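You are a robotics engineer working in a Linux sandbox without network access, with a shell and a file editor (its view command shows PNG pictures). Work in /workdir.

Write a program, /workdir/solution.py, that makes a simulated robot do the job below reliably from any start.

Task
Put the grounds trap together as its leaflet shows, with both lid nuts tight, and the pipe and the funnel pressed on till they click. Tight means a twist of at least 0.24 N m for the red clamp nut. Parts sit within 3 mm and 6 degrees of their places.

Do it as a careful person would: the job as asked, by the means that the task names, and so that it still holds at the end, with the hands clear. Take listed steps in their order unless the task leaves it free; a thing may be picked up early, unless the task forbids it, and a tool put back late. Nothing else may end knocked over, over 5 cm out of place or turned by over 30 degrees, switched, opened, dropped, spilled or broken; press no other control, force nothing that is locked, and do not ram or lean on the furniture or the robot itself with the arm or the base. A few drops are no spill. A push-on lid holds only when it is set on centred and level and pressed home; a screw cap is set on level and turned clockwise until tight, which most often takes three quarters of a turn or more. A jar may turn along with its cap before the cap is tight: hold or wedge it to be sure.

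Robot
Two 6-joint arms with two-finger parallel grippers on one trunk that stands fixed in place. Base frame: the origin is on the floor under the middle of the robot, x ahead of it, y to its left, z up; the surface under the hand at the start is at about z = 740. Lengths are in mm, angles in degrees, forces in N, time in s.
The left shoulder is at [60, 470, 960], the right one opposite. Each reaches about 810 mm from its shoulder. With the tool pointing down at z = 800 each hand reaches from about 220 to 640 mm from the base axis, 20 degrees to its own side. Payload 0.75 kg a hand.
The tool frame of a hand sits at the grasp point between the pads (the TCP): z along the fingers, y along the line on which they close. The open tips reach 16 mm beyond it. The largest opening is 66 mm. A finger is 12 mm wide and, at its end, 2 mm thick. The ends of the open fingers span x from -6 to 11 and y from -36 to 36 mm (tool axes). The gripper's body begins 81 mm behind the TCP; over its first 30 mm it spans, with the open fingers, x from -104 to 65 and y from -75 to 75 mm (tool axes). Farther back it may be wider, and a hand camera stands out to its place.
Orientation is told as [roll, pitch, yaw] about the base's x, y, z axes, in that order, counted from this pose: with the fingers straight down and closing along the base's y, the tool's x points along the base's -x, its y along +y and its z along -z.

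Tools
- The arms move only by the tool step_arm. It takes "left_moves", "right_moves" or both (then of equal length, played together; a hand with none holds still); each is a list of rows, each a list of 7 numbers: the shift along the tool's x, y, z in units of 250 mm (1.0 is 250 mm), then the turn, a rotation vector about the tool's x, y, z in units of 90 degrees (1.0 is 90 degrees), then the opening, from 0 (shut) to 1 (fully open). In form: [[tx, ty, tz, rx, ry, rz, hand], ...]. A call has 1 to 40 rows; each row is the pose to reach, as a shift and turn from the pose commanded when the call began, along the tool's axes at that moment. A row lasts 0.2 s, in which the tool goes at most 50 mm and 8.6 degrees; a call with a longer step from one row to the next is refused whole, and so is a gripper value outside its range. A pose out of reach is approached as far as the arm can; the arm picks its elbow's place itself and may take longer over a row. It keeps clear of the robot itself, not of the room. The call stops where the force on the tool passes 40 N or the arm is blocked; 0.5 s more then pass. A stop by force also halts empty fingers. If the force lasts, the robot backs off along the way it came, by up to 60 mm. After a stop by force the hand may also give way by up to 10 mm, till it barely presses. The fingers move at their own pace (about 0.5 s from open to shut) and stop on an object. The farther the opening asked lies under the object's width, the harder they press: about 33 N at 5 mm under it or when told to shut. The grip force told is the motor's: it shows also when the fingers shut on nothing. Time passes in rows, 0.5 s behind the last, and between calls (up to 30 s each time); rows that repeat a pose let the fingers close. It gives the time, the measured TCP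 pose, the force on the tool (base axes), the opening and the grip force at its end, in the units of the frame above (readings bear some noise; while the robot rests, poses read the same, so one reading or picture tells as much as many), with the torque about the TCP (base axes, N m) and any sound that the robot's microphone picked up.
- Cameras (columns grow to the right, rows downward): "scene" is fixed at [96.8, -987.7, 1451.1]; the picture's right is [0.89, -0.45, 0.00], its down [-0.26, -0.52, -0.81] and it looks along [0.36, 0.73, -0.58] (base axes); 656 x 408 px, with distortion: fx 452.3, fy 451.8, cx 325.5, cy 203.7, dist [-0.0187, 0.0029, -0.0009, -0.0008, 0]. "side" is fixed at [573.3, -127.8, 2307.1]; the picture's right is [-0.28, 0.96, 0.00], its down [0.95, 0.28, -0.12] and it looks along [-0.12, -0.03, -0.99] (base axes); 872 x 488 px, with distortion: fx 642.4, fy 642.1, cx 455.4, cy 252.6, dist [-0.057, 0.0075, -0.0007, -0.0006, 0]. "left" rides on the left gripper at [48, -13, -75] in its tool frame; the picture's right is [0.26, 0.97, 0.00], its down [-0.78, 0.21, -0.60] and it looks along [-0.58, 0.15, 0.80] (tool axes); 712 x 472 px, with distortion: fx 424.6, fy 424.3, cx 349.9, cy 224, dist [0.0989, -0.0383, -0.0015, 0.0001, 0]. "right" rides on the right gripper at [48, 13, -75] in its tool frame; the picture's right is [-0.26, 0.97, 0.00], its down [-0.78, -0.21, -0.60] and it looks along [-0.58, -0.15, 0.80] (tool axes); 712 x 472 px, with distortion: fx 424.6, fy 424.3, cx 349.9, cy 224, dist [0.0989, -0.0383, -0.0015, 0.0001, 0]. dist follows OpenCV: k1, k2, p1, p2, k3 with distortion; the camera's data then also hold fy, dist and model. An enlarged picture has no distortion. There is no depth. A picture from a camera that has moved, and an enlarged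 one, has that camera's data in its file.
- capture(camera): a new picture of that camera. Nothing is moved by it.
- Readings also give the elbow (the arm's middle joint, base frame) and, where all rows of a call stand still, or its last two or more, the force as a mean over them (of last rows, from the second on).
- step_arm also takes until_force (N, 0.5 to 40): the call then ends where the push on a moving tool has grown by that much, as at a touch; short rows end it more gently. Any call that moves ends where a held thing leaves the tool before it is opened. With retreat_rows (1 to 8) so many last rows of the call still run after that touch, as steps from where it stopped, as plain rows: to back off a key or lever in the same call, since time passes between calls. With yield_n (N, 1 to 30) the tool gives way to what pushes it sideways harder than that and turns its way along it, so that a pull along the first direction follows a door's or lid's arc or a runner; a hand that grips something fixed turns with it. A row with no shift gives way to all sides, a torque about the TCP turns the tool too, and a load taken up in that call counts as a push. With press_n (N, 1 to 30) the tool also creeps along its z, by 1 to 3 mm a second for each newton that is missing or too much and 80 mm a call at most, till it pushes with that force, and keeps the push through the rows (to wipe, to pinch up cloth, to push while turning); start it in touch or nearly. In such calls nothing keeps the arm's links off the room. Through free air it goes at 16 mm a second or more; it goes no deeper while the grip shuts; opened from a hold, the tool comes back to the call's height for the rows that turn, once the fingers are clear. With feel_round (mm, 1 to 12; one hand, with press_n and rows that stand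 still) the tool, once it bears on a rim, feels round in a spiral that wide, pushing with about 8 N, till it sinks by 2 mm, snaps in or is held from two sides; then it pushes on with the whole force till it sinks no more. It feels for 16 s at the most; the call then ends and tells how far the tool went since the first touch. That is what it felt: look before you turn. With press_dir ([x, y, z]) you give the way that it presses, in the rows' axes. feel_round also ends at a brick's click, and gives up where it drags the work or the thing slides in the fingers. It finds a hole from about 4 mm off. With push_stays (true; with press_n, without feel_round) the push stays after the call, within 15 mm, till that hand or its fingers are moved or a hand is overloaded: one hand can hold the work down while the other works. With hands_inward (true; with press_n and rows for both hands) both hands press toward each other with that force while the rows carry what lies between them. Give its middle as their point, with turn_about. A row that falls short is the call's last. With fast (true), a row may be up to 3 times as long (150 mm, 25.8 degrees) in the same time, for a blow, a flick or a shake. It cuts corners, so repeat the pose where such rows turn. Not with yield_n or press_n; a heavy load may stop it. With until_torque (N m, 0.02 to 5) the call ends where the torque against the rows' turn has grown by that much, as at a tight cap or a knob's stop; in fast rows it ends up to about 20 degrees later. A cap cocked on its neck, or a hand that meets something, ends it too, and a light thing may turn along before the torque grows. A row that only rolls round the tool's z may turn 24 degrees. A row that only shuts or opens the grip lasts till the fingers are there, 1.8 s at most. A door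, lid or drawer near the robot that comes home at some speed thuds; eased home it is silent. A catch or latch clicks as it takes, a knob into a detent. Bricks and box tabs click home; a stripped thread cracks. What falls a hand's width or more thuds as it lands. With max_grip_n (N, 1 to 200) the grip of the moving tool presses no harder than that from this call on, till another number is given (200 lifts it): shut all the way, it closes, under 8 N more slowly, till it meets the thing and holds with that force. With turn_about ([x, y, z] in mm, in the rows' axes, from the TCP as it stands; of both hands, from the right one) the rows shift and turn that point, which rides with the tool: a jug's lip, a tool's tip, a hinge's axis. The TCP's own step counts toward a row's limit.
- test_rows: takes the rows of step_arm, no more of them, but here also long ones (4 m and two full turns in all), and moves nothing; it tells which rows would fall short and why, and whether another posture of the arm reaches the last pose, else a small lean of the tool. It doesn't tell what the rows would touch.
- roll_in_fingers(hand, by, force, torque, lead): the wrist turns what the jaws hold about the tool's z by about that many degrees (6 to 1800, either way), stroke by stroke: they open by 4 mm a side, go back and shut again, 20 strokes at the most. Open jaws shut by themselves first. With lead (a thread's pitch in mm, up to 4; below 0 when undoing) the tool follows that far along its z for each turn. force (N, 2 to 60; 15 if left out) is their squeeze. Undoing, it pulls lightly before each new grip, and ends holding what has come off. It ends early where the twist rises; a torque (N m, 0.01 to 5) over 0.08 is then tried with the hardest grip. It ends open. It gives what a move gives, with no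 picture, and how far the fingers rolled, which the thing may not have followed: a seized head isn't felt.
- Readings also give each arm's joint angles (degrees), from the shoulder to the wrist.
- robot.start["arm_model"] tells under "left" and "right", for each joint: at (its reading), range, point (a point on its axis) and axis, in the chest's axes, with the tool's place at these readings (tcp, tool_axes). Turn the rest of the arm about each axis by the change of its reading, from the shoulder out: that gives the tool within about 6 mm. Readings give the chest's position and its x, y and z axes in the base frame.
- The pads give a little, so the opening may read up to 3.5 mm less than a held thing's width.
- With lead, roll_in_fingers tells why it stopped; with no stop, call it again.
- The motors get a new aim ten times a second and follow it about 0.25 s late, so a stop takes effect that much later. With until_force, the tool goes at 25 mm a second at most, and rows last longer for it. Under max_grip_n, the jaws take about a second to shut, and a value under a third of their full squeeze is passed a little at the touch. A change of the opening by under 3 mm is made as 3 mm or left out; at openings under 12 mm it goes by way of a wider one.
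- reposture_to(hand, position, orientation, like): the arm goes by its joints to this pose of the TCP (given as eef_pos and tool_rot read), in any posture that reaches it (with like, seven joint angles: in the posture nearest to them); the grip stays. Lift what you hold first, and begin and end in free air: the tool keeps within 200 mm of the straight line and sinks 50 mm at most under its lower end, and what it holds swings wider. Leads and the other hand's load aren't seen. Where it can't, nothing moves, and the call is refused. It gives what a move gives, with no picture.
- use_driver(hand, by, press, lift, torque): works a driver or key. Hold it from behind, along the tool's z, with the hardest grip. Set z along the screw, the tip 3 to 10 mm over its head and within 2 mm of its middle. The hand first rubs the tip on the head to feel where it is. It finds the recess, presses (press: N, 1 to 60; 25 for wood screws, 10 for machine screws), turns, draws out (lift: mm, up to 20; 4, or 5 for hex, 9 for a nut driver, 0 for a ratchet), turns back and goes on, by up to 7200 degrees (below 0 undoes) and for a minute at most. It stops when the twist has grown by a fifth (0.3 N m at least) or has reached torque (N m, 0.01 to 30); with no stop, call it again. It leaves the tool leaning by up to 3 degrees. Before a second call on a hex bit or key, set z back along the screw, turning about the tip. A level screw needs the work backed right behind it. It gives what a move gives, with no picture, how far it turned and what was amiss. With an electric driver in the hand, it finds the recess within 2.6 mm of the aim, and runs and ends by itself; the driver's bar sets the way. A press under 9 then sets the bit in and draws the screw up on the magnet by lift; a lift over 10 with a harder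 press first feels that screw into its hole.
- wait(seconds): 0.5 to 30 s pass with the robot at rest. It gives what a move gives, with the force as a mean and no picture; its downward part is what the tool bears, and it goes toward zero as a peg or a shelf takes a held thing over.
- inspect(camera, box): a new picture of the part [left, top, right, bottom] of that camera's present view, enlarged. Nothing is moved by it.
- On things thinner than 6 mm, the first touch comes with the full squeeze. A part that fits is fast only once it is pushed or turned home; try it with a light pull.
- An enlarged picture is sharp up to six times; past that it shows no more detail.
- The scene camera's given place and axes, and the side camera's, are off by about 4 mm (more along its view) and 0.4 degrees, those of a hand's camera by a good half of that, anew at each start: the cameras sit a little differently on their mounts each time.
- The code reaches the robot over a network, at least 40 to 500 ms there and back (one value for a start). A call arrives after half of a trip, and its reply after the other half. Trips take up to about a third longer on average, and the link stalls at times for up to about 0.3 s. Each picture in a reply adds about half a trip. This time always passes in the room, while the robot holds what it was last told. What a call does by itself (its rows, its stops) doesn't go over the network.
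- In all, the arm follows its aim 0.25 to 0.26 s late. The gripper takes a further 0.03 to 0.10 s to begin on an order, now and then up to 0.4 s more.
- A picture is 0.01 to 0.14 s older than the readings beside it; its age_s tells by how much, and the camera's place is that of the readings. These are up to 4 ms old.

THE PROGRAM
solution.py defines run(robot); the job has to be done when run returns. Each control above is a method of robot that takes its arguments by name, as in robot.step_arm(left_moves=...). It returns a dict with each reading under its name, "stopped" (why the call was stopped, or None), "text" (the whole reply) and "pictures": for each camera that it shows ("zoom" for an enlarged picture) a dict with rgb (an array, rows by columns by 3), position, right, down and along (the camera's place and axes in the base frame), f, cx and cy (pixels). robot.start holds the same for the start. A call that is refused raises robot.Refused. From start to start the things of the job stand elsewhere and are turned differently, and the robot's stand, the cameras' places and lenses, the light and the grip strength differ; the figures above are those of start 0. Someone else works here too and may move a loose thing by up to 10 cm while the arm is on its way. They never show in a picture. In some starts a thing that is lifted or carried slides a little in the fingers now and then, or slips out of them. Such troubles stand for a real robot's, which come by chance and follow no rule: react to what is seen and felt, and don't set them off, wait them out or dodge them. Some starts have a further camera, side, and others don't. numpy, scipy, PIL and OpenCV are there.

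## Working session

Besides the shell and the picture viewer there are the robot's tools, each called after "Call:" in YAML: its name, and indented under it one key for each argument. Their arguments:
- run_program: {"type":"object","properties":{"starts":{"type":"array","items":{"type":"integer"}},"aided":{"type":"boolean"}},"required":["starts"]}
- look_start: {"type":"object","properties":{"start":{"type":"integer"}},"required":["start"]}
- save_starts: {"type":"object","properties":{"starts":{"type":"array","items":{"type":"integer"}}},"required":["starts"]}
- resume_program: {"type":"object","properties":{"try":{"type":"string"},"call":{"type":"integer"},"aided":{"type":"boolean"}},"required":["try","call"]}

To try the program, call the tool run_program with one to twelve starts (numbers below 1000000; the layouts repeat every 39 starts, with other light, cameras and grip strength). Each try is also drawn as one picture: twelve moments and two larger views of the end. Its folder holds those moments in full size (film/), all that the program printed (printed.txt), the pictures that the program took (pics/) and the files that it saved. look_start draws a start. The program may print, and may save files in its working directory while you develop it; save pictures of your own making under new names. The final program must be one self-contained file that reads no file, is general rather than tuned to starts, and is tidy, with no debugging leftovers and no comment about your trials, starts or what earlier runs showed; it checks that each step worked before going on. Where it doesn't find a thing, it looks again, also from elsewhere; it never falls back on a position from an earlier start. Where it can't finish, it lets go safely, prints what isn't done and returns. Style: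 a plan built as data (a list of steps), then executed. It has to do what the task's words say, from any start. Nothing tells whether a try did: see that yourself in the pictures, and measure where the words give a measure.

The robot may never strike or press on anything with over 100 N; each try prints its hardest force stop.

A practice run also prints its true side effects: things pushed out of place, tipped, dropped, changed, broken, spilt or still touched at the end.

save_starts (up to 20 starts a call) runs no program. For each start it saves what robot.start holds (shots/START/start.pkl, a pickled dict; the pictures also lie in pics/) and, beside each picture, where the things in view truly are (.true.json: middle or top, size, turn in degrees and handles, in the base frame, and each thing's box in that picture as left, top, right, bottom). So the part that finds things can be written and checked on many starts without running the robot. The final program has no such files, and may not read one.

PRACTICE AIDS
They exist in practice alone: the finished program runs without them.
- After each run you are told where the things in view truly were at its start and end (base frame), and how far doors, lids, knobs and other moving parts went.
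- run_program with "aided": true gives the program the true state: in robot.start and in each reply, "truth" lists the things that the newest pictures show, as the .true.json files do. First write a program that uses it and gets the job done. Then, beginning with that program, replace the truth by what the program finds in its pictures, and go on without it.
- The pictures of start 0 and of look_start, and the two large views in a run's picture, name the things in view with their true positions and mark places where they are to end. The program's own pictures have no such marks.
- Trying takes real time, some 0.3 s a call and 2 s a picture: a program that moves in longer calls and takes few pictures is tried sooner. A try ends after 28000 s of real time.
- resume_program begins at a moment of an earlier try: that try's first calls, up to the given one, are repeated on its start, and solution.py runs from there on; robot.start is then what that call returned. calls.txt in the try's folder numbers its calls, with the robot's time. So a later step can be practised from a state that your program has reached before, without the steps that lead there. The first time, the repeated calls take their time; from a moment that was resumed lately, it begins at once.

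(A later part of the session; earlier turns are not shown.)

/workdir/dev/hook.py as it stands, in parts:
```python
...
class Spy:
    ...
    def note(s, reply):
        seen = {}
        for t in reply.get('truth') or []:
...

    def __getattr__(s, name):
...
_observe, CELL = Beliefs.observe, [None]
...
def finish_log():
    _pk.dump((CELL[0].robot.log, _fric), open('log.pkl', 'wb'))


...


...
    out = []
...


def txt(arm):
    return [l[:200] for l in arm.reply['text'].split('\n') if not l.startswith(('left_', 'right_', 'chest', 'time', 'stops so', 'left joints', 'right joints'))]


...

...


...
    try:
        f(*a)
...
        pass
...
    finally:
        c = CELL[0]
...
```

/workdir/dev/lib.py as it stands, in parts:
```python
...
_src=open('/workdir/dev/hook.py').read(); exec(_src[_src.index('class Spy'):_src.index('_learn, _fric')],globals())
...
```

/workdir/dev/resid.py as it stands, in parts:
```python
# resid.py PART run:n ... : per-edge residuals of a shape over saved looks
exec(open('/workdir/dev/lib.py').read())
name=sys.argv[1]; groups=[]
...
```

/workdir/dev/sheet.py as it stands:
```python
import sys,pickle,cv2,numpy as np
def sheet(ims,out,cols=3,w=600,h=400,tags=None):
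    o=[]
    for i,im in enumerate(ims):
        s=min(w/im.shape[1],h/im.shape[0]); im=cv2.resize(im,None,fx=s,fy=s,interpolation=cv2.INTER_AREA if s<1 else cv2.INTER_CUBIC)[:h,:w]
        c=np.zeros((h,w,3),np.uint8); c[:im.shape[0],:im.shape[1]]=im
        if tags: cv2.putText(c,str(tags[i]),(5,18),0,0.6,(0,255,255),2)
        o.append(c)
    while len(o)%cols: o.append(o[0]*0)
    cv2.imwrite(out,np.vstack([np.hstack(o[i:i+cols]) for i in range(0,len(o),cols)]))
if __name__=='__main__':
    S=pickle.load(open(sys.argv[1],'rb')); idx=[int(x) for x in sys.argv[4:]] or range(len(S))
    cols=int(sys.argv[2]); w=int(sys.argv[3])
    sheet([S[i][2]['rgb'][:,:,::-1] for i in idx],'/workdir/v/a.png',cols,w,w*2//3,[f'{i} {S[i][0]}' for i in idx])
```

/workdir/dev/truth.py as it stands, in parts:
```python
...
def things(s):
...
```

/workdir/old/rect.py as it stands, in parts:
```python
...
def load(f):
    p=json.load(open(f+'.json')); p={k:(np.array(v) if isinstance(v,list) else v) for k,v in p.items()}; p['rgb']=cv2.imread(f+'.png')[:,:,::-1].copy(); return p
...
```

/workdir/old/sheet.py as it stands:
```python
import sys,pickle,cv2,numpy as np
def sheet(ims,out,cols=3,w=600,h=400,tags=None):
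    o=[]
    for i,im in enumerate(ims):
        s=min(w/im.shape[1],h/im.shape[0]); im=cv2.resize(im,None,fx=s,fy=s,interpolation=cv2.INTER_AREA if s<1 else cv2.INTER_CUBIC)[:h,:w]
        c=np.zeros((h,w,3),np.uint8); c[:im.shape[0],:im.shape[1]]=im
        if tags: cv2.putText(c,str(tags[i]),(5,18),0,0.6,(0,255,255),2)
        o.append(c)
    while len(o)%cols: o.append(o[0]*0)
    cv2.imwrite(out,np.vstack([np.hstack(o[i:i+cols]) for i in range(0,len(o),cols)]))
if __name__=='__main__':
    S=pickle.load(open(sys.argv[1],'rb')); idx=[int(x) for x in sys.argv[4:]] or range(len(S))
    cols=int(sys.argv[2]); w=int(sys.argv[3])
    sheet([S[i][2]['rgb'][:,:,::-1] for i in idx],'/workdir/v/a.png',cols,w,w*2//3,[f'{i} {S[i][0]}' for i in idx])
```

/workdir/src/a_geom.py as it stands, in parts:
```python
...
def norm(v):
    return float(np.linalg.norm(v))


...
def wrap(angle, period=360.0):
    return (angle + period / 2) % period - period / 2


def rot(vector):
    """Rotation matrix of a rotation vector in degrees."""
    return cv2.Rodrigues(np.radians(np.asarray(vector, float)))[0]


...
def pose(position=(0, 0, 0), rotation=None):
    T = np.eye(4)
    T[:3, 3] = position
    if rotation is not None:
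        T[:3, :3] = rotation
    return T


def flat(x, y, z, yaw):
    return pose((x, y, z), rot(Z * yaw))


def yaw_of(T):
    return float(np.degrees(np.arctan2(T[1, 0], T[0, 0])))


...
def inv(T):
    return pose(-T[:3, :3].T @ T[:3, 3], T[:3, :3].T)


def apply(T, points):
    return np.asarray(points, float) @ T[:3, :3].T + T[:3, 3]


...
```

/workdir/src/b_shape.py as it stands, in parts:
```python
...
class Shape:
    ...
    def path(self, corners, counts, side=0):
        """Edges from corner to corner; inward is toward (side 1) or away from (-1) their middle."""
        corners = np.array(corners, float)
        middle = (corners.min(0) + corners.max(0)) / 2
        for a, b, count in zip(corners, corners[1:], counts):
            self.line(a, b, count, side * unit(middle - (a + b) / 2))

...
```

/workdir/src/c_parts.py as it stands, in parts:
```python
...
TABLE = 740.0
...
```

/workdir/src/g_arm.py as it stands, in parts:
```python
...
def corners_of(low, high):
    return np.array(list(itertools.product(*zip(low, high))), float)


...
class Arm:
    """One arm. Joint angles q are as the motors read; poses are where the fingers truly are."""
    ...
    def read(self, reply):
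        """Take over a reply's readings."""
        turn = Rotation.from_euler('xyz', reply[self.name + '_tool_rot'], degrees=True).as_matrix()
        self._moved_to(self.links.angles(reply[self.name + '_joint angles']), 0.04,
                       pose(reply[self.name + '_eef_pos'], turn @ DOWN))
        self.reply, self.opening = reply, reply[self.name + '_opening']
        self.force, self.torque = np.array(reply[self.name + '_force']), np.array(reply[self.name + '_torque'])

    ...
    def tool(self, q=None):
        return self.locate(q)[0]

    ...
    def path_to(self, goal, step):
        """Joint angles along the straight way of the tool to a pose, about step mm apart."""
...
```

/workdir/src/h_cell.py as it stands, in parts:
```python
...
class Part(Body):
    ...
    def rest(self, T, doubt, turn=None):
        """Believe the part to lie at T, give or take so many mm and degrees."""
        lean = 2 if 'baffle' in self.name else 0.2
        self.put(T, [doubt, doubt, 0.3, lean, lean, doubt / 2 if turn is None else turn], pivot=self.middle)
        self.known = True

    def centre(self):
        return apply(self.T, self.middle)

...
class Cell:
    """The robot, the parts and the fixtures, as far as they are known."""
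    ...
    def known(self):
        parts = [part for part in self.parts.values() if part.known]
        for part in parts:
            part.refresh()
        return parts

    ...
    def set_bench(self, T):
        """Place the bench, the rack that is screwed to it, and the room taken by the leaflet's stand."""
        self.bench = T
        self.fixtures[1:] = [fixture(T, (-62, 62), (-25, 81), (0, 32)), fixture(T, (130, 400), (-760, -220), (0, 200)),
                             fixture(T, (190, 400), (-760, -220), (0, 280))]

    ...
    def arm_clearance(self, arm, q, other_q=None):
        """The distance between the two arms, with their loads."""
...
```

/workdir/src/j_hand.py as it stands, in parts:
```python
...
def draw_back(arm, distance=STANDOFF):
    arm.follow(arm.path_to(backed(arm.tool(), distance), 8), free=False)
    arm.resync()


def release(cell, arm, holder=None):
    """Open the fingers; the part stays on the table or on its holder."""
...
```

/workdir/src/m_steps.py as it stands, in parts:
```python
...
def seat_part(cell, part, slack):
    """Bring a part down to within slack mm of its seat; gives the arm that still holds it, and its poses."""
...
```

```bash
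cd /workdir; cat src/j_hand.py src/k_tank.py
```

```text
# ----------------------------------------------------------------------------------------------
# Picking and placing; a hold is an arm with one of a part's grips, and costs say how awkward it is
# ----------------------------------------------------------------------------------------------

STANDOFF, LIFT, REGRIP = 65.0, 40.0, 8.0


def backed(T, distance):
    """A tool pose, or many, drawn back along the fingers."""
    return T @ pose(-Z * distance)


def reach_costs(arm, poses, lift):
    """How awkward each tool pose is to reach, to back off from and to lift from; infinite where it can't be."""
    costs, upright = np.full(poses.shape[:-2], np.inf), poses[..., 2, 2] < -0.65
    some = poses[upright]
    spare = arm.joints_for(np.array([some, backed(some, STANDOFF), pose(Z * lift) @ some]))[1].min(0)
    lean = np.degrees(np.arccos(np.minimum(-some[:, 2, 2], 1)))
    costs[upright] = np.where(spare > 0, lean / 10 + 8 / (1 + np.abs(spare) / 8), np.inf)
    return costs


def tool_costs(cell, arm, opening, poses, lift, solids):
    """The same, with what stands near the hand."""
    costs = reach_costs(arm, poses, lift)
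    good = np.isfinite(costs)
    if good.any():
        room = np.min([cell.hand_clearance(arm, backed(poses[good], back), opening, solids) for back in (0, 30)], axis=0)
        costs[good] += np.where(room < 2, np.inf, 40 / np.maximum(room, 2))
    return costs


def grip_costs(cell, part, T, lift=LIFT, solids=None):
    """The cost of each arm, grip and turn for a part at pose T."""
    poses = T @ part.turns[None] @ part.grips[:, None]
    solids = cell.solids(part) if solids is None else solids
    return np.array([tool_costs(cell, arm, part.opening, poses, lift, solids) for arm in cell.arms.values()])


def rough_costs(cell, part, poses, lift=LIFT):
    """The cost of each hold for a part at each of many poses, by reach alone."""
    turns = part.turns[::len(part.turns) // 12 or 1]
    tools = np.array(poses)[:, None, None] @ (turns[None] @ part.grips[:, None])
    return np.stack([reach_costs(arm, tools, lift).min(2) for arm in cell.arms.values()], 1)


def for_fitting(part, costs):
    """A nut can only be turned in a grip along its axis."""
    if 'nut' in part.name:
        costs[..., 1:] = np.inf
    return costs


def seat_costs(cell, part):
    """The cost of each hold for fitting a part."""
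    costs = [grip_costs(cell, part, cell.seat(part, seat), part.entry + 15).min(2) for seat in part.seats]
    return for_fitting(part, np.min(costs, axis=0))


def take(cell, part, onward):
    """Pick a part up so that it can go on; onward holds the later cost of each hold. Tells whether that worked."""
    part.refresh()
    costs = grip_costs(cell, part, part.T) + onward[..., None]
    if np.isinf(costs.min()):
        raise Trouble(f'no way to grip the {part.name}')
    side, grip, turn = np.unravel_index(costs.argmin(), costs.shape)
    arm, hold = list(cell.arms.values())[side], part.turns[turn] @ part.grips[grip]
    planned, edge_on = part.T @ hold, 'baffle' in part.name
    if arm.asked < OPEN:
        arm.grip(OPEN)
    if edge_on:
        cell.park(arm.other)
        cell.watch(arm, [part])
    else:
        cell.travel(arm, arm.joints_for(backed(planned, STANDOFF))[0])
    if not part.holder:
        cell.beliefs.loosen(part, [2, 2, 0, 0, 0, 1])
    if part not in cell.look([arm.name], [part], part.corners() if edge_on else None):
        raise Missing(part)
    grasp = part.T @ hold
    if norm(gap(planned, grasp)[0]) > 15:
        return False
    if edge_on:
        cell.travel(arm, arm.joints_for(backed(grasp, STANDOFF))[0])
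    arm.grip(part.opening)
    arm.move(backed(grasp, 32), tolerance=2.5)
    arm.move(grasp, step=8, tolerance=1.2)
    arm.grip(0)
    dbg('grasp', part.name, arm.name, grip, turn, 'miss', np.r_[gap(grasp, arm.tool())], 'open', arm.opening, 'cost %.1f' % costs.min())
    if abs(arm.opening + 1 - part.width) > 4:
        arm.grip(part.opening)
        arm.move(backed(grasp, STANDOFF))
        raise Missing(part)
    off = inv(arm.tool()) @ grasp
    in_hand = pose(off[:3, 3] * (1, 0, 1), rot(Y * rotvec(off)[1])) @ inv(part.grips[grip])
    rise = LIFT + (part.entry if part.holder else 0)
    part.put(in_hand, [0.8, 0.4, 0.8, 0.6, 1.2, 0.6], holder=arm, pivot=part.grips[grip][:3, 3])
    arm.held = part
    arm.move(shifted(arm.tool(), Z * rise), step=8)
    return True


def draw_back(arm, distance=STANDOFF):
    arm.follow(arm.path_to(backed(arm.tool(), distance), 8), free=False)
    arm.resync()


def release(cell, arm, holder=None):
    """Open the fingers; the part stays on the table or on its holder."""
    part = arm.held
    arm.ease()
    part.refresh()
    arm.grip(part.opening)
    arm.held = None
    if holder:
        part.put(inv(holder.locate()[0]) @ part.T, [1, 1, 1, 1, 1, 1], holder, part.middle)
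    else:
        part.rest(part.T, 2)


def put_down(cell, arm, T):
    """Set the part in a hand down on the table, at T or a turn of it."""
    part = arm.held
    poses = T @ part.turns @ inv(part.value)
    goal = poses[tool_costs(cell, arm, part.opening, poses, LIFT, cell.solids()).argmin()]
    cell.travel(arm, arm.joints_for(shifted(goal, Z * LIFT))[0])
    arm.move(shifted(goal, Z * 10), step=10, tolerance=2.5)
    touched = arm.feel(shifted(goal, -Z * 2), 1.5, 8)
    dbg('put down', touched, np.r_[gap(goal, arm.tool())], 'F', arm.force)
    placed = goal @ part.value
    release(cell, arm)
    part.rest(shifted(placed, (part.T - placed)[:3, 3] * (1, 1, 0)), 2)
    draw_back(arm)


def free_spots(cell, part, solids):
    """Poses in which a part could rest on the table with room round it."""
    places = np.array([(x, y, TABLE) for x in range(240, 600, 40) for y in range(-520, 680, 40)], float)
    spots = np.array([shifted(laying, place) for place in places for laying in part.layings(45)])
    points = part.points[::len(part.points) // 40] @ spots[:, :3, :3].transpose(0, 2, 1) + spots[:, None, :3, 3]
    return spots[cell.on_bench(points).all(1) & (cell.clearance(points, solids, table=False) > 25)]


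def stopover(cell, part, now, goal, solids):
    """The spot on the table that is next on the best way from the holds of now to those of goal, and its costs."""
    spots = free_spots(cell, part, solids)
    far = np.linalg.norm(spots[:, :3, 3] - part.T[:3, 3], axis=1)[:, None, None] / 200
    costs, checked = rough_costs(cell, part, spots) + 2, set()
    for _ in range(150 if len(spots) else 0):
        later = goal
        for _ in range(4):
            later = np.minimum(later, (costs + (costs + later).min((1, 2), keepdims=True)).min(0) + REGRIP)
        totals = (now + costs + far).min((1, 2)) + (costs + later).min((1, 2))
        best = totals.argmin()
        if np.isinf(totals[best]):
            break
        if best in checked:
            return spots[best], costs[best]
        costs[best] = grip_costs(cell, part, spots[best], solids=solids).min(2)
        checked.add(best)
    raise Trouble(f'no place to set the {part.name} down')


def holder_of(cell, part):
    return next((arm for arm in cell.arms.values() if arm.held is part), None)


def fetch(cell, part):
    """Get a part into a hand that can fit it, setting it down on the way as often as that takes."""
    for _ in range(9):
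        part.refresh()
        now, goal = grip_costs(cell, part, part.T).min(2), seat_costs(cell, part)
        if np.isfinite(now + goal).any():
            if take(cell, part, goal):
                return holder_of(cell, part)
        else:
            spot_pose, costs = stopover(cell, part, now, goal, cell.solids(part))
            if take(cell, part, costs):
                put_down(cell, holder_of(cell, part), spot_pose)
    raise Trouble(f'the {part.name} cannot be brought into a good grip')


# ----------------------------------------------------------------------------------------------
# Sliding the tank to where the hands reach all its seats; it is too heavy to lift
# ----------------------------------------------------------------------------------------------

SLIDE_FORCE, SLIDE_RADIUS, WALL_GRIP = 18.0, 130.0, 112.0
WALLS = ([((x, side * 84, WALL_GRIP), 0) for side in (-1, 1) for x in (-105, -75, -45, 17, 80, 105)]
         + [((side * 139, y, WALL_GRIP), 90) for side in (-1, 1) for y in (-42, 42)])


def loose_parts(cell):
    return [part for part in cell.known() if part is not cell.tank and not part.holder and 'baffle' not in part.name]


def room_for_tank(cell, poses, points):
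    """The distance between points and the tank, as a filled box with its lugs, at each of the poses."""
    local = np.abs((points - poses[:, None, :3, 3]) @ poses[:, :3, :3])[..., :2]
    boxes = [np.linalg.norm(np.maximum(local - half, 0), axis=-1) for half in ((140, 85), (172, 18))]
    return np.minimum(*boxes).min(-1)


def fixed_points(cell):
    """Points along what the tank mustn't meet: the robot's stand, the rack with its baffles, the leaflet."""
    stays = cell.fixtures + [part for part in cell.known() if 'baffle' in part.name and not part.holder]
    outlines = [apply(body.T, corners_of(body.low, body.high)[[0, 2, 6, 4, 0]]) for body in stays]
    return np.vstack([np.linspace(a, b, int(norm(a - b) / 20) + 2) for line in outlines for a, b in zip(line, line[1:])])


def passable(cell, poses):
    """Whether the tank keeps off the fixtures and on the bench at each of the poses."""
    points = fixed_points(cell)
    least = min(room_for_tank(cell, cell.tank.T[None], points)[0] - 1, 15)
    feet = corners_of((-140, -85, 0), (140, 85, 0))[::2] @ poses[:, :3, :3].transpose(0, 2, 1) + poses[:, None, :3, 3]
    return (room_for_tank(cell, poses, points) >= least) & cell.on_bench(feet, 0).all(1)


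def distance_of(A, B):
    """How far apart two poses of the tank are, in mm of sliding."""
    return np.hypot(norm(A[:2, 3] - B[:2, 3]), SLIDE_RADIUS * np.radians(wrap(yaw_of(A) - yaw_of(B))))


def berth(cell):
    """The best place for the tank to take the parts that are left; None if it is good enough as it stands."""
    here = cell.tank.T
    shifts = itertools.product(range(-340, 101, 20), range(-280, 281, 20), range(-48, 49, 12))
    poses = np.array([here] + [shifted(turned(here, Z * yaw), (x, y, 0)) for x, y, yaw in shifts])
    poses = poses[(poses[:, 0, 3] < 520) & passable(cell, poses) | (np.arange(len(poses)) == 0)]
    costs = np.array([distance_of(here, T) for T in poses]) / 60 + 1.5 * (np.arange(len(poses)) > 0)
    for part in sorted(cell.known(), key=lambda part: len(part.grips) * len(part.turns) * ('nut' not in part.name)):
        if part is not cell.tank and not part.fitted:
            live = np.isfinite(costs)
            now = np.minimum(rough_costs(cell, part, [part.T])[0], np.inf if 'baffle' in part.name else 12)
            fitting = for_fitting(part, rough_costs(cell, part, poses[live] @ part.seats[0], part.entry + 30))
            costs[live] += (now + fitting).min((1, 2))
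    for part in loose_parts(cell):
        costs[1:] += (room_for_tank(cell, poses[1:], apply(part.T, part.points[::4])) < 30) * norm(part.high) / 20
    for k in np.argsort(costs)[:200]:
        if np.isfinite(costs[k]) and passable(cell, np.array([between(here, poses[k], share / 8) for share in range(9)])).all():
            dbg('berth', here[:2, 3], '%.0f' % yaw_of(here), 'cost %.1f' % costs[0], '->', poses[k][:2, 3], '%.0f' % yaw_of(poses[k]), 'cost %.1f' % costs[k])
            return poses[k] if k else None
    raise Trouble('no place for the tank is within reach of both hands')


def stroke(cell, goal):
    """The pull or push on a wall that brings the tank nearest to goal: the arm, its grip, the force, the tank's way."""
    here, options = cell.tank.T, []
    for (point, yaw), angle in itertools.product(WALLS, (-104, -90, -76, 76, 90, 104)):
        force = rot(Z * (yaw + angle))[:, 0]
        spin = np.cross(point, force)[2] / SLIDE_RADIUS ** 2
        step = flat(*force * 5 / norm(force + spin * np.cross(Z, point)),
                    np.degrees(spin * 5 / norm(force + spin * np.cross(Z, point))))
        way = np.array(list(itertools.accumulate([here] + [step] * 26, np.matmul)))
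        left = np.where(np.cumprod(passable(cell, way)), [distance_of(T, goal) for T in way], np.inf)
        if left.min() < left[0] - 6:
            options.append((left.min() + abs(abs(angle) - 90) / 5, point, yaw, force, way[:left.argmin() + 1]))
    for _, point, yaw, force, way in sorted(options, key=lambda option: option[0]):
        grips = pose(point) @ np.array(grips_at(0, (0, -15, 15, -28, 28), (yaw, yaw + 180)))
        costs = [tool_costs(cell, arm, 24, here @ grips, LIFT, cell.solids()) + reach_costs(arm, way[-1] @ grips, LIFT)
                 + np.where(cell.hand_clearance(arm, way[-1] @ grips, 24, cell.solids(cell.tank)) > 10, 0, np.inf)
                 for arm in cell.arms.values()]
        side, grip = np.unravel_index(np.argmin(costs), np.shape(costs))
        if np.isfinite(costs[side][grip]):
            return list(cell.arms.values())[side], grips[grip], force, way
    return None


def clear_way(cell, way):
    """Set one part aside that lies in the tank's way or would be hemmed in by it; tells whether there was one."""
    for part in loose_parts(cell):
        beside = cell.solids(part, cell.tank) + [Ghost(cell.tank.shape, way[-1])]
        if (room_for_tank(cell, way, apply(part.T, part.points)).min() < 22
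                or grip_costs(cell, part, part.T, solids=beside).min() > 20):
            now = grip_costs(cell, part, part.T).min(2)
            if np.isfinite(now).any():
                swept = [fixture(T, (-175, 175), (-95, 95), (0, RIM + 18)) for T in (*way[::4], way[-1])]
                fitting = for_fitting(part, np.min([rough_costs(cell, part, [way[-1] @ seat])[0] for seat in part.seats], axis=0))
                spot_pose, costs = stopover(cell, part, now, fitting, cell.solids(part) + swept)
                if take(cell, part, costs):
                    put_down(cell, holder_of(cell, part), spot_pose)
                return True
    return False


def slide(cell, arm, grip, force, way):
    """Grip a wall, draw the tank along a way, and see where it has got to."""
    tank = cell.tank
    cell.travel(arm, arm.joints_for(backed(tank.T @ grip, STANDOFF))[0])
    if tank not in cell.look([arm.name], [tank]):
        raise Missing(tank)
    way = tank.T @ inv(way[0]) @ way
    arm.grip(24)
    arm.move(backed(way[0] @ grip, 38), tolerance=2.5)
    arm.move(way[0] @ grip, step=8, tolerance=2.5)
    arm.grip(0)
    ramp = np.minimum(np.arange(1, len(way) + 1) / 3, 1)
    arm.follow(arm.joints_for(way @ grip)[0], free=False, forces=way[:, :3, :3] @ force * SLIDE_FORCE * ramp[:, None])
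    dbg('slid', arm.name, grip[:3, 3], force, len(way), 'miss', np.r_[gap(way[-1] @ grip, arm.tool())], 'F', arm.force, arm.opening)
    arm.ease()
    arm.grip(24)
    tank.rest(shifted(way[-1], gap(way[-1] @ grip, arm.tool())[0] * (1, 1, 0)), 5 + len(way) / 4, 2 + len(way) / 6)
    draw_back(arm)
    arm.grip(OPEN)
    cell.watch(arm, [tank])
    if tank not in cell.look([arm.name], [tank]):
        raise Missing(tank)


def bring_tank(cell):
    for _ in range(24):
        cell.known()
        goal = berth(cell)
        plan = None if goal is None else stroke(cell, goal)
        if plan is None:
            return
        way = plan[-1]
        if not clear_way(cell, np.array([*way, *(between(way[-1], goal, share / 8) for share in range(9))])):
            slide(cell, *plan)
    raise Trouble('the tank does not come to its place')
```

```bash
cd /workdir; cat src/m_steps.py; cat dev/head.py dev/hook.py dev/lib.py dev/truth.py dev/lk.py dev/lg.py
```

```text
# ----------------------------------------------------------------------------------------------
# The steps of the job
# ----------------------------------------------------------------------------------------------

SLIP = [1.5, 0.1, 1.5, 0.2, 2.0, 0.2]


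def find_tank(cell):
    for arm in cell.arms.values():
        cell.park(arm)
    search(cell, [cell.tank], doubt=30)


def calibrate(cell):
    """Learn each arm's errors by viewing the tank from postures that differ as much as they can."""
    tank = cell.tank
    for arm in cell.arms.values():
        cell.park(arm.other)
        options = cell.vantages(arm, tank.centre(), (300, 370), (45, 60, 75))
        options = [q for q in options if abs(q[3]) < 60 and arm.tool(q)[2, 3] > TABLE + 200]
        visited, views = [arm.parked], 0
        while views < 3:
            if len(visited) > 7 or not options:
                raise Missing(tank)
            visited.append(max(options, key=lambda q: min(norm((q - at) * (2, 2, 2, 1, 1, 0.5)) for at in visited)))
            cell.travel(arm, visited[-1])
            views += tank in cell.look([arm.name], [tank])


def find_parts(cell):
    search(cell, [part for part in cell.parts.values() if not part.known])


def approach(cell, arm):
    """Carry the part in a hand over its seat; gives the tool's pose for any height of the part above it."""
    part = arm.held
    ways = [seat @ turn for seat in part.seats for turn in part.turns]
    poses = np.array([cell.seat(part, way) for way in ways]) @ inv(part.value)
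    way = ways[tool_costs(cell, arm, part.opening, poses, part.entry + 15, cell.solids()).argmin()]

    def at(height):
        return shifted(cell.seat(part, way), Z * height) @ inv(part.value)
    cell.travel(arm, arm.joints_for(at(max(part.entry, RIM - part.seats[0][2, 3]) + 22))[0])
    return at


def line_up(cell, arm, at, anew):
    """Bring the part in a hand just over its seat, watched by both hands' cameras."""
    part, bases = arm.held, [cell.tank] + [cell.lid] * cell.lid.fitted
    arm.move(at(part.entry + 12), step=12)
    cell.watch(arm.other, [part, bases[-1]], [arm.joints_for(at(0))[0]], anew)
    cell.beliefs.loosen(part, SLIP)
    feet = [(0, 0, 0)] if len(part.turns) > 2 else corners_of(part.low, part.high)[::2]
    for tries in range(6):
        part.refresh()
        before, seated = at(part.entry + 4), at(0) @ part.value
        around = np.vstack([part.corners(), part.corners(seated)])
        found = cell.look([arm.name, arm.other.name], bases + [part], np.vstack([around - 20, around + 20]))
        if part not in found:
            cell.beliefs.loosen(part, 2 * np.array(SLIP))
        if not found & set(bases):
            cell.beliefs.loosen(cell.tank, [4, 4, 0, 0, 0, 1])
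        if part not in found or not found & set(bases):
            cell.watch(arm.other, [part, bases[-1]], [arm.joints_for(at(0))[0]], anew=True)
            continue
        points = apply(part.value, feet)
        arm.move(at(part.entry + 4), tolerance=0.6, points=points)
        change = np.abs(apply(before, points) - apply(at(part.entry + 4), points)).max()
        dbg('lined up', 'change %.1f' % change, 'miss', np.r_[gap(at(part.entry + 4), arm.tool())], 'doubt', cell.beliefs.doubt(part, bases[-1], part.T[:3, 3]).round(2).tolist())
        if tries and change < 1:
            return
    raise Trouble(f'the {part.name} could not be seen over its seat')


def height_over(arm, at):
    return gap(at(0), arm.tool())[0][2]


def lower(arm, at):
    """Lower the part in a hand till it bears on something; gives its height above its seat."""
    entry = arm.held.entry
    for height, step in ((entry - 16, 1.5), (7, 5)) if entry > 30 else ():
        if arm.feel(at(height), step, 10) or height_over(arm, at) > height + 4:
            return height_over(arm, at)
    if arm.held.name == 'basket':
        arm.move(at(5), tolerance=0.6)
    arm.feel(at(-4), 1.3, 8)
    return height_over(arm, at)


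def seat_part(cell, part, slack):
    """Bring a part down to within slack mm of its seat; gives the arm that still holds it, and its poses."""
    arm = holder_of(cell, part) or fetch(cell, part)
    checkpoint(cell, 'holding ' + part.name)
    at = approach(cell, arm)
    for tries in range(5):
        line_up(cell, arm, at, tries > 0)
        height = lower(arm, at)
        dbg('lowered', part.name, np.r_[gap(at(0), arm.tool())], 'F', arm.force, tru(cell, part))
        if height < slack:
            return arm, at
        arm.ease()
        arm.follow(arm.path_to(shifted(arm.tool(), Z * (part.entry + 12 - height)), 5), free=False)
        arm.resync()
    raise Trouble(f'the {part.name} does not go into its place')


def set_in(cell, part):
    """Set a part into its place, where its own weight holds it."""
    arm, _ = seat_part(cell, part, 3.5)
    release(cell, arm, cell.tank)
    draw_back(arm)
    arm.grip(OPEN)
    found = cell.look([arm.name, arm.other.name], [cell.tank, part])
    dbg('set in', part in found, np.r_[gap(cell.seat(part, part.seats[0]), part.T)], tru(cell, part))
    part.fitted = True


def press_with_tips(arm, part):
    """Set both fingertips into the mouth of a part and push it down."""
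    draw_back(arm, 45)
    arm.grip(part.width - 17)
    part.refresh()
    above = arm.tool()
    mouth = part.centre() + Z * part.middle[2]
    goal = pose(mouth, above[:3, :3]) @ pose((-9, 0, -15))
    arm.move(shifted(goal, Z * 5), tolerance=1)
    arm.feel(shifted(goal, -Z * 16), 1.5, 7)
    dbg('tips', np.r_[gap(goal, arm.tool())], arm.force, arm.opening)
    snapped = arm.push(32, 12)
    dbg('pushed', snapped, np.r_[gap(goal, arm.tool())], arm.force, arm.opening)
    arm.grip(part.width - 24)
    return snapped


def press_on(cell, part):
    """Press a part onto its spigot till it snaps; the pipe is turned end for end if it doesn't."""
    arm, at = seat_part(cell, part, 6)
    snapped = arm.push(22, 10)
    dbg('pushed in grip', snapped, np.r_[gap(at(0), arm.tool())], tru(cell, part))
    seated = at(0) @ part.value
    release(cell, arm, cell.tank)
    part.put(inv(cell.tank.T) @ seated, [0.7] * 6, cell.tank, part.middle)
    snapped = snapped or press_with_tips(arm, part)
    draw_back(arm)
    if not snapped:
        if part.name == 'standpipe':
            part.seats = [pose((SPIGOT_X, 0, SPIGOT_FOOT)) @ part.stands[int(seated[2, 2] > 0)]]
        raise Trouble(f'the {part.name} did not click')
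    part.fitted = True


def screw_on(cell, part):
    arm, at = seat_part(cell, part, part.entry + 2)
    checkpoint(cell, 'nut on stud')
    for _ in range(6):
        arm.call(cell.robot.roll_in_fingers, hand=arm.name, by=720, force=15, torque=0.35, lead=1.5)
        dbg('rolled', np.r_[gap(at(0), arm.tool())], arm.opening, txt(arm), tru(cell, part))
    raise SystemExit


PLAN = [
    ('find the tank', find_tank, None),
    ('calibrate the arms', calibrate, None),
    ('find the parts', find_parts, None),
    ('bring the tank within reach', bring_tank, None),
    ('press the standpipe on', press_on, 'standpipe'),
    ('slide the white baffle in', set_in, 'white baffle'),
    ('slide the orange baffle in', set_in, 'orange baffle'),
    ('set the basket in', set_in, 'basket'),
    ('put the lid on', set_in, 'lid'),
    ('tighten the first nut', screw_on, 'first nut'),
    ('tighten the second nut', screw_on, 'second nut'),
    ('press the funnel on', press_on, 'funnel'),
]


def recover(cell, trouble):
    """Get the hands free after a trouble, and find again what has gone missing."""
    for arm in cell.arms.values():
        arm.resync()
    if isinstance(trouble, Missing):
        search(cell, [trouble.part], trouble.part.centre() * (1, 1, 0) + Z * TABLE)


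def carry_out(cell, step, part):
    """Do one step, trying again after troubles; tells whether it got done."""
    trouble = None
    for _ in range(6):
        try:
            if trouble:
                recover(cell, trouble)
            step(cell, *[cell.parts[part]] if part else [])
            return True
        except Trouble as problem:
            trouble = problem
            print(problem)
            dbg('TROUBLE', problem)
    return False


def run(robot):
    cell = Cell(robot)
    for index, (_, step, part) in enumerate(PLAN):
        if not carry_out(cell, step, part):
            print('Not done:', '; '.join(title for title, _, _ in PLAN[index:]))
            break
import sys as _sys, types as _types
__name__ = 'sol'
_m = _sys.modules['sol'] = _types.ModuleType('sol')
def _get(n, _g=globals()):
    if n in _g: return _g[n]
    raise AttributeError(n)
_m.__getattr__ = _get


# ---------------- dev hooks (never part of the final program) ----------------
import pickle as _pk, time as _tm, os as _os, traceback as _tb
np.set_printoptions(precision=1, suppress=True, linewidth=220)


class Spy:
    def __init__(s, robot, calls=0):
        s._r, s.start, s.Refused, s.calls, s.log, s.truth, s.pics = robot, robot.start, robot.Refused, calls, [], {}, 0
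        s.note(robot.start)

    def note(s, reply):
        for t in reply.get('truth') or []:
            s.truth[t['name']] = t

    def __getattr__(s, name):
        if name.startswith('_'):

        def call(**kw):
            reply = getattr(s._r, name)(**kw)
            s.calls += 1
            s.pics += name in ('capture', 'inspect')
            s.note(reply)
            s.log.append((s.calls, name, kw, {k: v for k, v in reply.items() if k != 'pictures'}))
            return reply
        return call

    def __getstate__(s):
        return {'calls': s.calls, 'truth': s.truth, 'pics': s.pics}

    def __setstate__(s, d):
        s.__dict__.update(d)


_learn, _fric = Friction.learn, []
def _learn_spy(self, loads, way, error):
    _fric.append((id(self), loads, way, error, self.offset(loads, way)))
    _learn(self, loads, way, error)
Friction.learn = _learn_spy

_observe, CELL = Beliefs.observe, [None]
def _overlay(view, bodies, screens):
    im = view.rgb[:, :, ::-1].copy()
    cs, _ = cv2.findContours(1 - view.free, cv2.RETR_LIST, cv2.CHAIN_APPROX_NONE)
    cv2.drawContours(im, cs, -1, (255, 0, 255), 1)
    for b in bodies:
        t = Trace(view, b, screens)
        if len(t.points):
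            t.search(1.2)
            for p, n, q in zip(t.pixels, t.normals, t.odds(0.25)[1].max(1)):
                d = np.array([-n[1], n[0]]) * 2
                cv2.line(im, tuple(np.rint((p - d) * 16).astype(int)), tuple(np.rint((p + d) * 16).astype(int)), (0, 200, 0) if q > 0.3 else (0, 0, 255), 1, cv2.LINE_AA, 4)
    return im


def _observe_spy(self, views, bodies, screens):
    cell = CELL[0]
    n = cell.robot.calls
    _os.makedirs('look', exist_ok=True)
    slim = []
    for v in views:
        c = object.__new__(View); c.__dict__.update({k: x for k, x in v.__dict__.items() if k not in ('tones', '_slopes')}); slim.append(c)
    _pk.dump((cell, slim, bodies, screens), open(f'look/{n:03d}.pkl', 'wb'))
    before = [b.locate()[0] for b in bodies]
    seen = {(v, b): Trace(v, b, screens).seen for v in views for b in bodies}
    t0 = _tm.process_time()
    m = _observe(self, views, bodies, screens)
    text = []
    for b, T in zip(bodies, before):
        g = gap(T, b.T)
        text.append('%s %s d%.1f/%.1f' % (b.name[:6], ','.join('%.2f(%d)' % (m.get((v, b), 0), seen[v, b]) for v in views), norm(g[0]), norm(g[1])))
    dbg('look %.1fs' % (_tm.process_time() - t0), ' | '.join(text))
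    cv2.imwrite(f'look/{n:03d}.jpg', np.hstack([cv2.resize(_overlay(v, bodies, screens), (712, 472)) for v in views]), [1, 92])
    return m
Beliefs.observe = _observe_spy


def dbg(*a):
    with open('dbg.txt', 'a') as f:
        print('[%d]' % CELL[0].robot.calls, *a, file=f)


def checkpoint(cell, tag):
    _pk.dump(cell, open(f'cp_{cell.robot.calls:03d}.pkl', 'wb'))
    dbg('== checkpoint', tag, 't=%.0f' % max(a.reply['time'] for a in cell.arms.values()), 'pics', cell.robot.pics)


def restore(robot, path):
    cell = _pk.load(open(path, 'rb'))
    old = cell.robot
    spy = Spy(robot, old.calls); spy.truth, spy.pics = old.truth, old.pics
    cell.robot = spy
    for a in cell.arms.values():
        a.robot = spy
    CELL[0] = cell
    for a in cell.arms.values():
        d = np.array(robot.start[a.name + '_eef_pos']) - a.reply[a.name + '_eef_pos'], robot.start[a.name + '_opening'] - a.opening
        dbg('restored', a.name, *d)
        assert norm(d[0]) < 8 and abs(d[1]) < 3, 'replay diverged'
        a.read(robot.start)
    return cell


def finish_log():
    _pk.dump((CELL[0].robot.log, _fric), open('log.pkl', 'wb'))


def from_truth(cell, truth):
    names = {'grounds trap tank': 'tank', 'strainer basket': 'basket', 'trap lid': 'lid', 'white standpipe': 'standpipe', 'blue inlet funnel': 'funnel',
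             'white baffle': 'white baffle', 'orange baffle': 'orange baffle', 'red clamp nut': 'first nut'}
    for t in truth:
        n = names.get(t['name'])
        if not n:
            continue
        if n == 'first nut' and cell.parts[n].known:
            n = 'second nut'
        p, (x, y, z) = cell.parts[n], t['centre']
        if n == 'standpipe' and t['tilt'] > 45:
            p.rest(flat(x, y, TABLE + 19.5, t['yaw'] + 90) @ pose(-35 * X, rot(Y * 90)), 4, 4)
        elif 'baffle' in n:
            p.put(flat(x, y, TABLE + RACK_FLOOR, t['yaw']), [4, 4, 1, 2, 2, 2], pivot=p.middle); p.known = True
            if n[0] == 'w':
                cell.bench = flat(x, y, TABLE, t['yaw'] + 90)
                cell.fixtures.append(fixture(cell.beliefs, flat(x, y, TABLE, t['yaw'] + 90), ((-62, 62), (-25, 81), (0, 32)), ((130, 400), (-760, -220), (0, 200))))
        else:
            p.rest(flat(x, y, TABLE, t['yaw']), 4, 1.5)
import glob,pickle,json,sys,time
_name=__name__
for _f in ['/workdir/dev/head.py']+sorted(glob.glob('/workdir/src/*.py')):
    exec(compile(open(_f).read(),_f,'exec'),globals())
_src=open('/workdir/dev/hook.py').read(); exec(_src[_src.index('class Spy'):_src.index('_learn, _fric')]+_src[_src.index('def from_truth'):],globals())
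sys.path.insert(0,'/workdir/dev')
from sheet import sheet
from truth import things
np.set_printoptions(precision=2,suppress=True,linewidth=190)
def loadpic(f):
    p=json.load(open(f+'.json')); p={k:(np.array(v) if isinstance(v,list) else v) for k,v in p.items()}; p['rgb']=cv2.imread(f+'.png')[:,:,::-1].copy(); return p
def overlay(view,bodies,s=1,crop=None,mask=True,screens=()):
    im=view.rgb[:,:,::-1].copy()
    if mask:
        cs,_=cv2.findContours(1-view.free,cv2.RETR_LIST,cv2.CHAIN_APPROX_NONE); cv2.drawContours(im,cs,-1,(255,0,255),1)
    x0,y0=0,0
    if crop: x0,y0,x1,y1=crop; im=im[y0:y1,x0:x1]
    im=cv2.resize(im,None,fx=s,fy=s,interpolation=cv2.INTER_CUBIC)
    for b in bodies:
        t=Trace(view,b,[*bodies,*screens])
        if len(t.points)<1: continue
        t.search(1.2); m=t.odds(0.25)[1].max(1)
        for p,n,q in zip(t.pixels,t.normals,m):
            c=((p-(x0,y0)+.5)*s-.5); d=np.array([-n[1],n[0]])*2
            cv2.line(im,tuple(np.rint((c-d)*16).astype(int)),tuple(np.rint((c+d)*16).astype(int)),(0,200,0) if q>0.3 else (0,0,255),1,cv2.LINE_AA,4)
    return im

def loadlook(run,n):
    cell,views,bodies,screens=pickle.load(open(glob.glob(f'/workdir/runs/{run}*/look/{n:03d}.pkl')[0],'rb'))
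    out=[]
    for v in views:
        w=View(dict(rgb=v.rgb,f=v.f[0],fy=v.f[1],cx=v.middle[0],cy=v.middle[1],dist=v.dist),v.locate); w.free=v.free; out.append(w)
    return cell,out,bodies,screens
import pickle,json,numpy as np
def things(s):
    th={}
    for c in ['scene','side','left','right']:
        try: t=json.load(open(f'/workdir/shots/{s}/pics/000_{c}.true.json'))
        except Exception: continue
        for x in t['things']:
            th[(x['name'],tuple(x['centre']))]=x
    out={}
    short={'grounds trap tank':'tank','white baffle':'white','orange baffle':'orange','strainer basket':'basket','trap lid':'lid','white standpipe':'pipe','red clamp nut':'nut','blue inlet funnel':'funnel'}
    for (n,c),x in th.items():
        k=short.get(n,n)
        if k=='nut': k='nut0' if 'nut0' not in out else 'nut1'
        out[k]=x
    return out
import sys,glob,cv2,numpy as np
# lk.py RUN n1 n2 ... : sheet of look overlays
run=sys.argv[1]; ims=[]
for n in sys.argv[2:]:
    im=cv2.imread(glob.glob(f'/workdir/runs/{run}*/look/{int(n):03d}.jpg')[0])
    for k in range(im.shape[1]//712):
        c=im[:,712*k:712*k+712].copy(); cv2.putText(c,n,(5,20),0,0.7,(0,255,255),2); ims.append(c)
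cols=2 if len(ims)>1 else 1
if len(ims)>4: cols=3; ims=[cv2.resize(i,(534,354),interpolation=cv2.INTER_AREA) for i in ims]
while len(ims)%cols: ims.append(ims[0]*0)
cv2.imwrite('/workdir/v/a.png',np.vstack([np.hstack(ims[i:i+cols]) for i in range(0,len(ims),cols)]))
import sys,glob,pickle,numpy as np
np.set_printoptions(precision=1,suppress=True,linewidth=200)
log,_=pickle.load(open(glob.glob(f'/workdir/runs/{sys.argv[1]}*/log.pkl')[0],'rb')); a,b=int(sys.argv[2]),int(sys.argv[3])
for n,name,kw,r in log:
    if a<=n<=b:
        h='left' if 'left_moves' in kw or kw.get('hand')=='left' else 'right'
        if 'left_eef_pos' not in r: print(n,name,kw); continue
        rows=kw.get(h+'_moves',[]); o={k:v for k,v in kw.items() if 'moves' not in k and k not in('like','hand','position','orientation')}
        print(n,name[:7],h[0],len(rows),o or '','t',r['time'],r[h+'_eef_pos'],r[h+'_tool_rot'],'F',r[h+'_force'],'op',r[h+'_opening'],r[h+'_grasp_force'],[l[:150] for l in r['text'].split('\n') if not l.startswith(('left_','right_','chest','time','stops so','left joints','right joints'))] or '')
```

```bash
cd /workdir; python3 - <<'E'
import re
s=open('dev/hook.py').read()
i=s.index('def from_truth')
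s=s[:i]+'''NAMES = {'grounds trap tank': 'tank', 'strainer basket': 'basket', 'trap lid': 'lid', 'white standpipe': 'standpipe', 'blue inlet funnel': 'funnel',
         'white baffle': 'white baffle', 'orange baffle': 'orange baffle', 'red clamp nut': 'nut'}


def tru(cell, part):
    """Truth of a part in the tank's true frame (aided runs only)."""
    tr = cell.robot.truth
    tank = next((t for t in tr.values() if t['name'] == 'grounds trap tank'), None)
    out = []
    for t in tr.values():
        if tank and NAMES.get(t['name']) and part.name.endswith(NAMES[t['name']]):
            p = apply(inv(flat(*tank['centre'][:2], TABLE, tank['yaw'])), t['centre'])
            out.append('TRUE %s yaw %.1f tilt %.1f' % (p, wrap(t['yaw'] - tank['yaw']), t.get('tilt', -1)))
    return ' '.join(out)


def txt(arm):
    return [l[:200] for l in arm.reply['text'].split('\\n') if not l.startswith(('left_', 'right_', 'chest', 'time', 'stops so', 'left joints', 'right joints'))]


_cell_init, _run = Cell.__init__, run
def _cell_spy(self, robot):
    CELL[0] = self
    _cell_init(self, robot)
Cell.__init__ = _cell_spy

_carry_out = carry_out
def carry_out(cell, *a):
    checkpoint(cell, 'step %s' % (a,))
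    return _carry_out(cell, *a)


def guarded(f, *a):
    try:
        f(*a)
    except SystemExit:
        pass
    except BaseException:
        dbg(_tb.format_exc()); print(_tb.format_exc()[-600:])
    finally:
        c = CELL[0]
        dbg('END', 't=%.0f' % max(a.reply['time'] for a in c.arms.values()), 'pics', c.robot.pics, 'cpu %.0f' % _tm.process_time())
        finish_log()


def run(robot):
    guarded(_run, Spy(robot))
'''
s=s.replace("""        for t in reply.get('truth') or []:
            s.truth[t['name']] = t
""","""        seen = {}
        for t in reply.get('truth') or []:
            seen[t['name']] = seen.get(t['name'], 0) + 1
            s.truth[t['name'], seen[t['name']]] = t
""")
open('dev/hook.py','w').write(s)
s=open('dev/lib.py').read()
s=s.replace("+_src[_src.index('def from_truth'):],globals())",",globals())\ndbg=lambda *a:print(*a)\ncheckpoint=lambda *a:None\ntru=txt=lambda *a:''")
open('dev/lib.py','w').write(s)
E
python3 - <<'E'
import pickle
s=pickle.load(open('/workdir/shots/0/start.pkl','rb'))
print(s.keys()); print(s['text'][:1500])
import sys; sys.path.insert(0,'/workdir/dev')
from truth import things
for k,v in things(0).items(): print(k,v)
E
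ls runs/022_start2 runs/022_start2/* | head -40; python3 dev/lg.py 022 1 20
```

```text
dict_keys(['stopped', 'text', 'time', 'left_eef_pos', 'left_tool_rot', 'left_force', 'left_torque', 'left_opening', 'left_grasp_force', 'left_joint angles', 'left_elbow', 'right_eef_pos', 'right_tool_rot', 'right_force', 'right_torque', 'right_opening', 'right_grasp_force', 'right_joint angles', 'right_elbow', 'chest position', 'chest axes', 'pictures', 'arm_model'])
time: 0.0
left_eef_pos: [354.1, 14.3, 1011.3]
left_tool_rot: [0.8, 0.4, -0.1]
left_force: [0.1, -0.3, 0.1]
left_torque: [0.03, -0.01, -0.01]
left_opening: 66.1
left_grasp_force: 0.1
left_joint angles: [57.2, 46.4, 0.0, 26.8, 0.0, 107.7, 57.0]
left_elbow: [200.1, 253.1, 1124.1]
right_eef_pos: [395.5, -359.7, 1106.8]
right_tool_rot: [-0.1, 0.5, 0.1]
right_force: [0.2, -0.2, -0.9]
right_torque: [-0.02, 0.0, 0.0]
right_opening: 66.1
right_grasp_force: 0.1
right_joint angles: [18.1, -0.2, 0.0, 81.3, 0.1, 99.4, 18.0]
right_elbow: [116.1, -452.0, 1260.1]
chest position: [-0.0, 0.3, 960.1]
chest axes: [[1.0, 0.0, 0.0], [0.0, 1.0, 0.0], [0.0, 0.0, 1.0]]
tank {'name': 'grounds trap tank', 'centre': [491.0, -190.0, 813.0], 'size': [342.0, 170.0, 146.0], 'yaw': -86.0, 'tilt': 0, 'foot_top_z': [740.0, 886.0], 'box': [387, -34, 737, 204]}
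white {'name': 'white baffle', 'centre': [520.0, 97.0, 811.0], 'size': [13.0, 162.0, 119.0], 'yaw': -90.0, 'tilt': 2, 'foot_top_z': [752.0, 871.0]}
orange {'name': 'orange baffle', 'centre': [520.0, 153.0, 811.0], 'size': [13.0, 162.0, 119.0], 'yaw': -90.0, 'tilt': 2, 'foot_top_z': [752.0, 871.0]}
basket {'name': 'strainer basket', 'centre': [596.0, 265.0, 780.0], 'size': [104.0, 154.0, 80.0], 'yaw': -49.0, 'tilt': 0, 'foot_top_z': [740.0, 820.0]}
lid {'name': 'trap lid', 'centre': [443.0, -515.0, 758.0], 'size': [342.0, 172.0, 36.0], 'yaw': -163.0, 'tilt': 0, 'foot_top_z': [740.0, 776.0], 'box': [39, -32, 372, 195]}
pipe {'name': 'white standpipe', 'centre': [379.0, 152.0, 759.0], 'size': [39.0, 39.0, 70.0], 'yaw': 41.0, 'tilt': 90, 'foot_top_z': [740.0, 779.0]}
nut0 {'name': 'red clamp nut', 'centre': [329.0, -180.0, 748.0], 'size': [34.0, 34.0, 16.0], 'yaw': -131.0, 'tilt': 0, 'foot_top_z': [740.0, 756.0]}
nut1 {'name': 'red clamp nut', 'centre': [255.0, 53.0, 748.0], 'size': [34.0, 34.0, 16.0], 'yaw': 153.0, 'tilt': 0, 'foot_top_z': [740.0, 756.0]}
funnel {'name': 'blue inlet funnel', 'centre': [313.0, -72.0, 765.0], 'size': [56.0, 56.0, 50.0], 'yaw': -119.0, 'tilt': 0, 'foot_top_z': [740.0, 790.0]}
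runs/022_start2/calls.txt
runs/022_start2/cp_247.pkl
runs/022_start2/dbg.txt
runs/022_start2/film.png
runs/022_start2/log.pkl
runs/022_start2/printed.txt
runs/022_start2/solution.py

runs/022_start2:
calls.txt
cp_247.pkl
dbg.txt
film
film.png
log.pkl
look
pics
printed.txt
solution.py

runs/022_start2/film:
00_422s.png
01_446s.png
02_446s.png
03_470s.png
04_495s.png
05_523s.png
06_523s.png
07_523s.png
08_552s.png
09_585s.png
10_585s.png
11_587s.png

runs/022_start2/look:
223.jpg
223.pkl
241.jpg
241.pkl
```

```bash
cd /workdir; cat > dev/fake.py <<'E'
# kinematic fake: planning only.  fake.py 0 1 2 ... (v = verbose)
import sys,traceback
exec(open('/workdir/dev/lib.py').read())
VERB='v' in sys.argv
LOG=[]
def dbg(*a):
    LOG.append(a)
    if VERB: print('   ',*a)
class R: pass
def world(s):
    r=R(); r.start=pickle.load(open(f'/workdir/shots/{s}/start.pkl','rb')); cell=Cell(r); th=things(s)
    for k,n in dict(tank='tank',white='white baffle',orange='orange baffle',basket='basket',lid='lid',pipe='standpipe',nut0='first nut',nut1='second nut',funnel='funnel').items():
        p,t=cell.parts[n],th[k]; x,y,z=t['centre']
        if k=='pipe' and t['tilt']>45: p.rest(flat(x,y,TABLE+19.5,t['yaw']+90)@pose(-35*X,rot(Y*90)),1,1)
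        else: p.rest(flat(x,y,TABLE,t['yaw'])@p.stands[0],1,1)
    o,w=cell.parts['orange baffle'],cell.parts['white baffle']; ac=o.centre()-w.centre()
    cell.set_bench(flat(*w.T[:2,3],TABLE,np.degrees(np.arctan2(-ac[0],ac[1]))))
    for a in cell.arms.values(): a.q=a.parked.astype(float).copy(); a.in_step=True; a.friction.terms*=0
    return cell
N=dict(calls=0,pics=0,take=0,slide=0,worst=99,where='')
def follow(self,path,free=True,forces=None,**o):
    N['calls']+=1+len(path)//40
    if free:
        c=min(CELL.arm_clearance(self,q) for q in path[::2])
        if c<N['worst']: N['worst']=c; N['where']=traceback.extract_stack()[-3].name
    self.q=np.array(path[-1]); return None
def grip(self,op):
    N['calls']+=1; self.asked=self.opening=float(op)
    if op==0:
        t=self.tool()[:3,3]; p=min(CELL.known(),key=lambda p:min(norm((p.T@g)[:3,3]-t) for g in p.grips) if len(p.grips) else 20); self.opening=p.width-1
def feel(self,goal,step,force):
    self.follow(self.path_to(goal,step),free=False); return False
def look(self,cams,parts,around=None):
    N['pics']+=len(cams); self.known(); return set(parts)
Arm.follow,Arm.grip,Arm.feel,Cell.look=follow,grip,feel,look
Arm.resync=Arm.ease=lambda s:None
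Arm.push=lambda s,*a:True
def lower(arm,at):
    arm.follow(arm.path_to(at(0),5),free=False); return 0
_take,_slide=take,slide
def take(cell,part,onward):
    N['take']+=1; return _take(cell,part,onward)
def slide(*a):
    N['slide']+=1; return _slide(*a)
def screw_on(cell,part):
    arm,at=seat_part(cell,part,3); release(cell,arm,cell.tank); draw_back(arm); part.fitted=True
def plot(cell,tag):
    im=np.full((560,1500,3),255,np.uint8); f=lambda p:np.rint(np.c_[(750-p[:,1]),(760-p[:,0])*1]*[1,1]).astype(np.int32)-[0,100]
    for b in cell.fixtures: cv2.polylines(im,[f(apply(b.T,corners_of(b.low,b.high)[[0,2,6,4]]))],True,(128,128,128),2)
    cv2.polylines(im,[f(apply(cell.bench,corners_of((*BENCH[0],0),(*BENCH[1],0))[[0,2,6,4]]))],True,(0,128,128),2)
    for p in cell.known():
        for u in f(apply(p.T,p.points)): cv2.circle(im,tuple(u),2,(0,0,200) if 'nut' in p.name else (200,0,0) if p.name=='funnel' else (0,0,0),-1)
    cv2.putText(im,tag,(10,50),0,1.8,(0,0,255),3); return cv2.resize(im,None,fx=.4,fy=.4,interpolation=cv2.INTER_AREA)
if _name=='__main__':
  ims=[]
  for s in [int(a) for a in sys.argv[1:] if a.isdigit()]:
    CELL=cell=world(s); N.update(calls=0,pics=0,take=0,slide=0,worst=99); t0=time.process_time(); LOG.clear(); res='ok'; ims.append(plot(cell,str(s)))
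    try:
        for row in PLAN[3:]:
            if VERB: print(row[0],'%.0fs'%(time.process_time()-t0))
            globals()[row[1].__name__](cell,*[cell.parts[row[2]]] if row[2] else [])
            if row[1].__name__=='bring_tank': ims.append(plot(cell,str(s))); tk=N['take']
    except Trouble as e:
        res='FAIL %s: %s'%(row[0],e)
        if VERB: traceback.print_exc()
        if len(ims)%2: ims.append(plot(cell,str(s))); tk=-1
    print(s,res,'calls %d pics %d takes %d (clear %d) slides %d arms %.0f %s cpu %.0f'%(N['calls'],N['pics'],N['take'],tk,N['slide'],N['worst'],N['where'],time.process_time()-t0),cell.tank.T[:2,3].round(),round(yaw_of(cell.tank.T)),'maxcost %.0f'%max([float(l[-1].split()[1]) for l in LOG if l[0]=='grasp']+[0]),flush=True)
  cv2.imwrite('/workdir/v/plan.png',np.vstack([np.hstack(ims[i:i+2]) for i in range(0,min(len(ims),12),2)]))
E
export OMP_NUM_THREADS=1 OPENBLAS_NUM_THREADS=1; time python3 dev/fake.py 0 v 2>&1 | tail -70
```

```text
Traceback (most recent call last):
  File "/workdir/dev/fake.py", line 61, in <module>
    globals()[row[1].__name__](cell,*[cell.parts[row[2]]] if row[2] else [])
    ~~~~~~~~~~~~~~~~~~~~~~~~~~^^^^^^^^^^^^^^^^^^^^^^^^^^^^^^^^^^^^^^^^^^^^^^
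  File "/workdir/src/k_tank.py", line 132, in bring_tank
    goal = berth(cell)
  File "/workdir/src/k_tank.py", line 62, in berth
    raise Trouble('no place for the tank is within reach of both hands')
sol.Trouble: no place for the tank is within reach of both hands
bring the tank within reach 0s
0 FAIL bring the tank within reach: no place for the tank is within reach of both hands calls 0 pics 0 takes 0 (clear -1) slides 0 arms 99  cpu 2 [ 491. -190.] -86 maxcost 0
real	0m4.061s
user	0m3.013s
sys	0m0.666s
```

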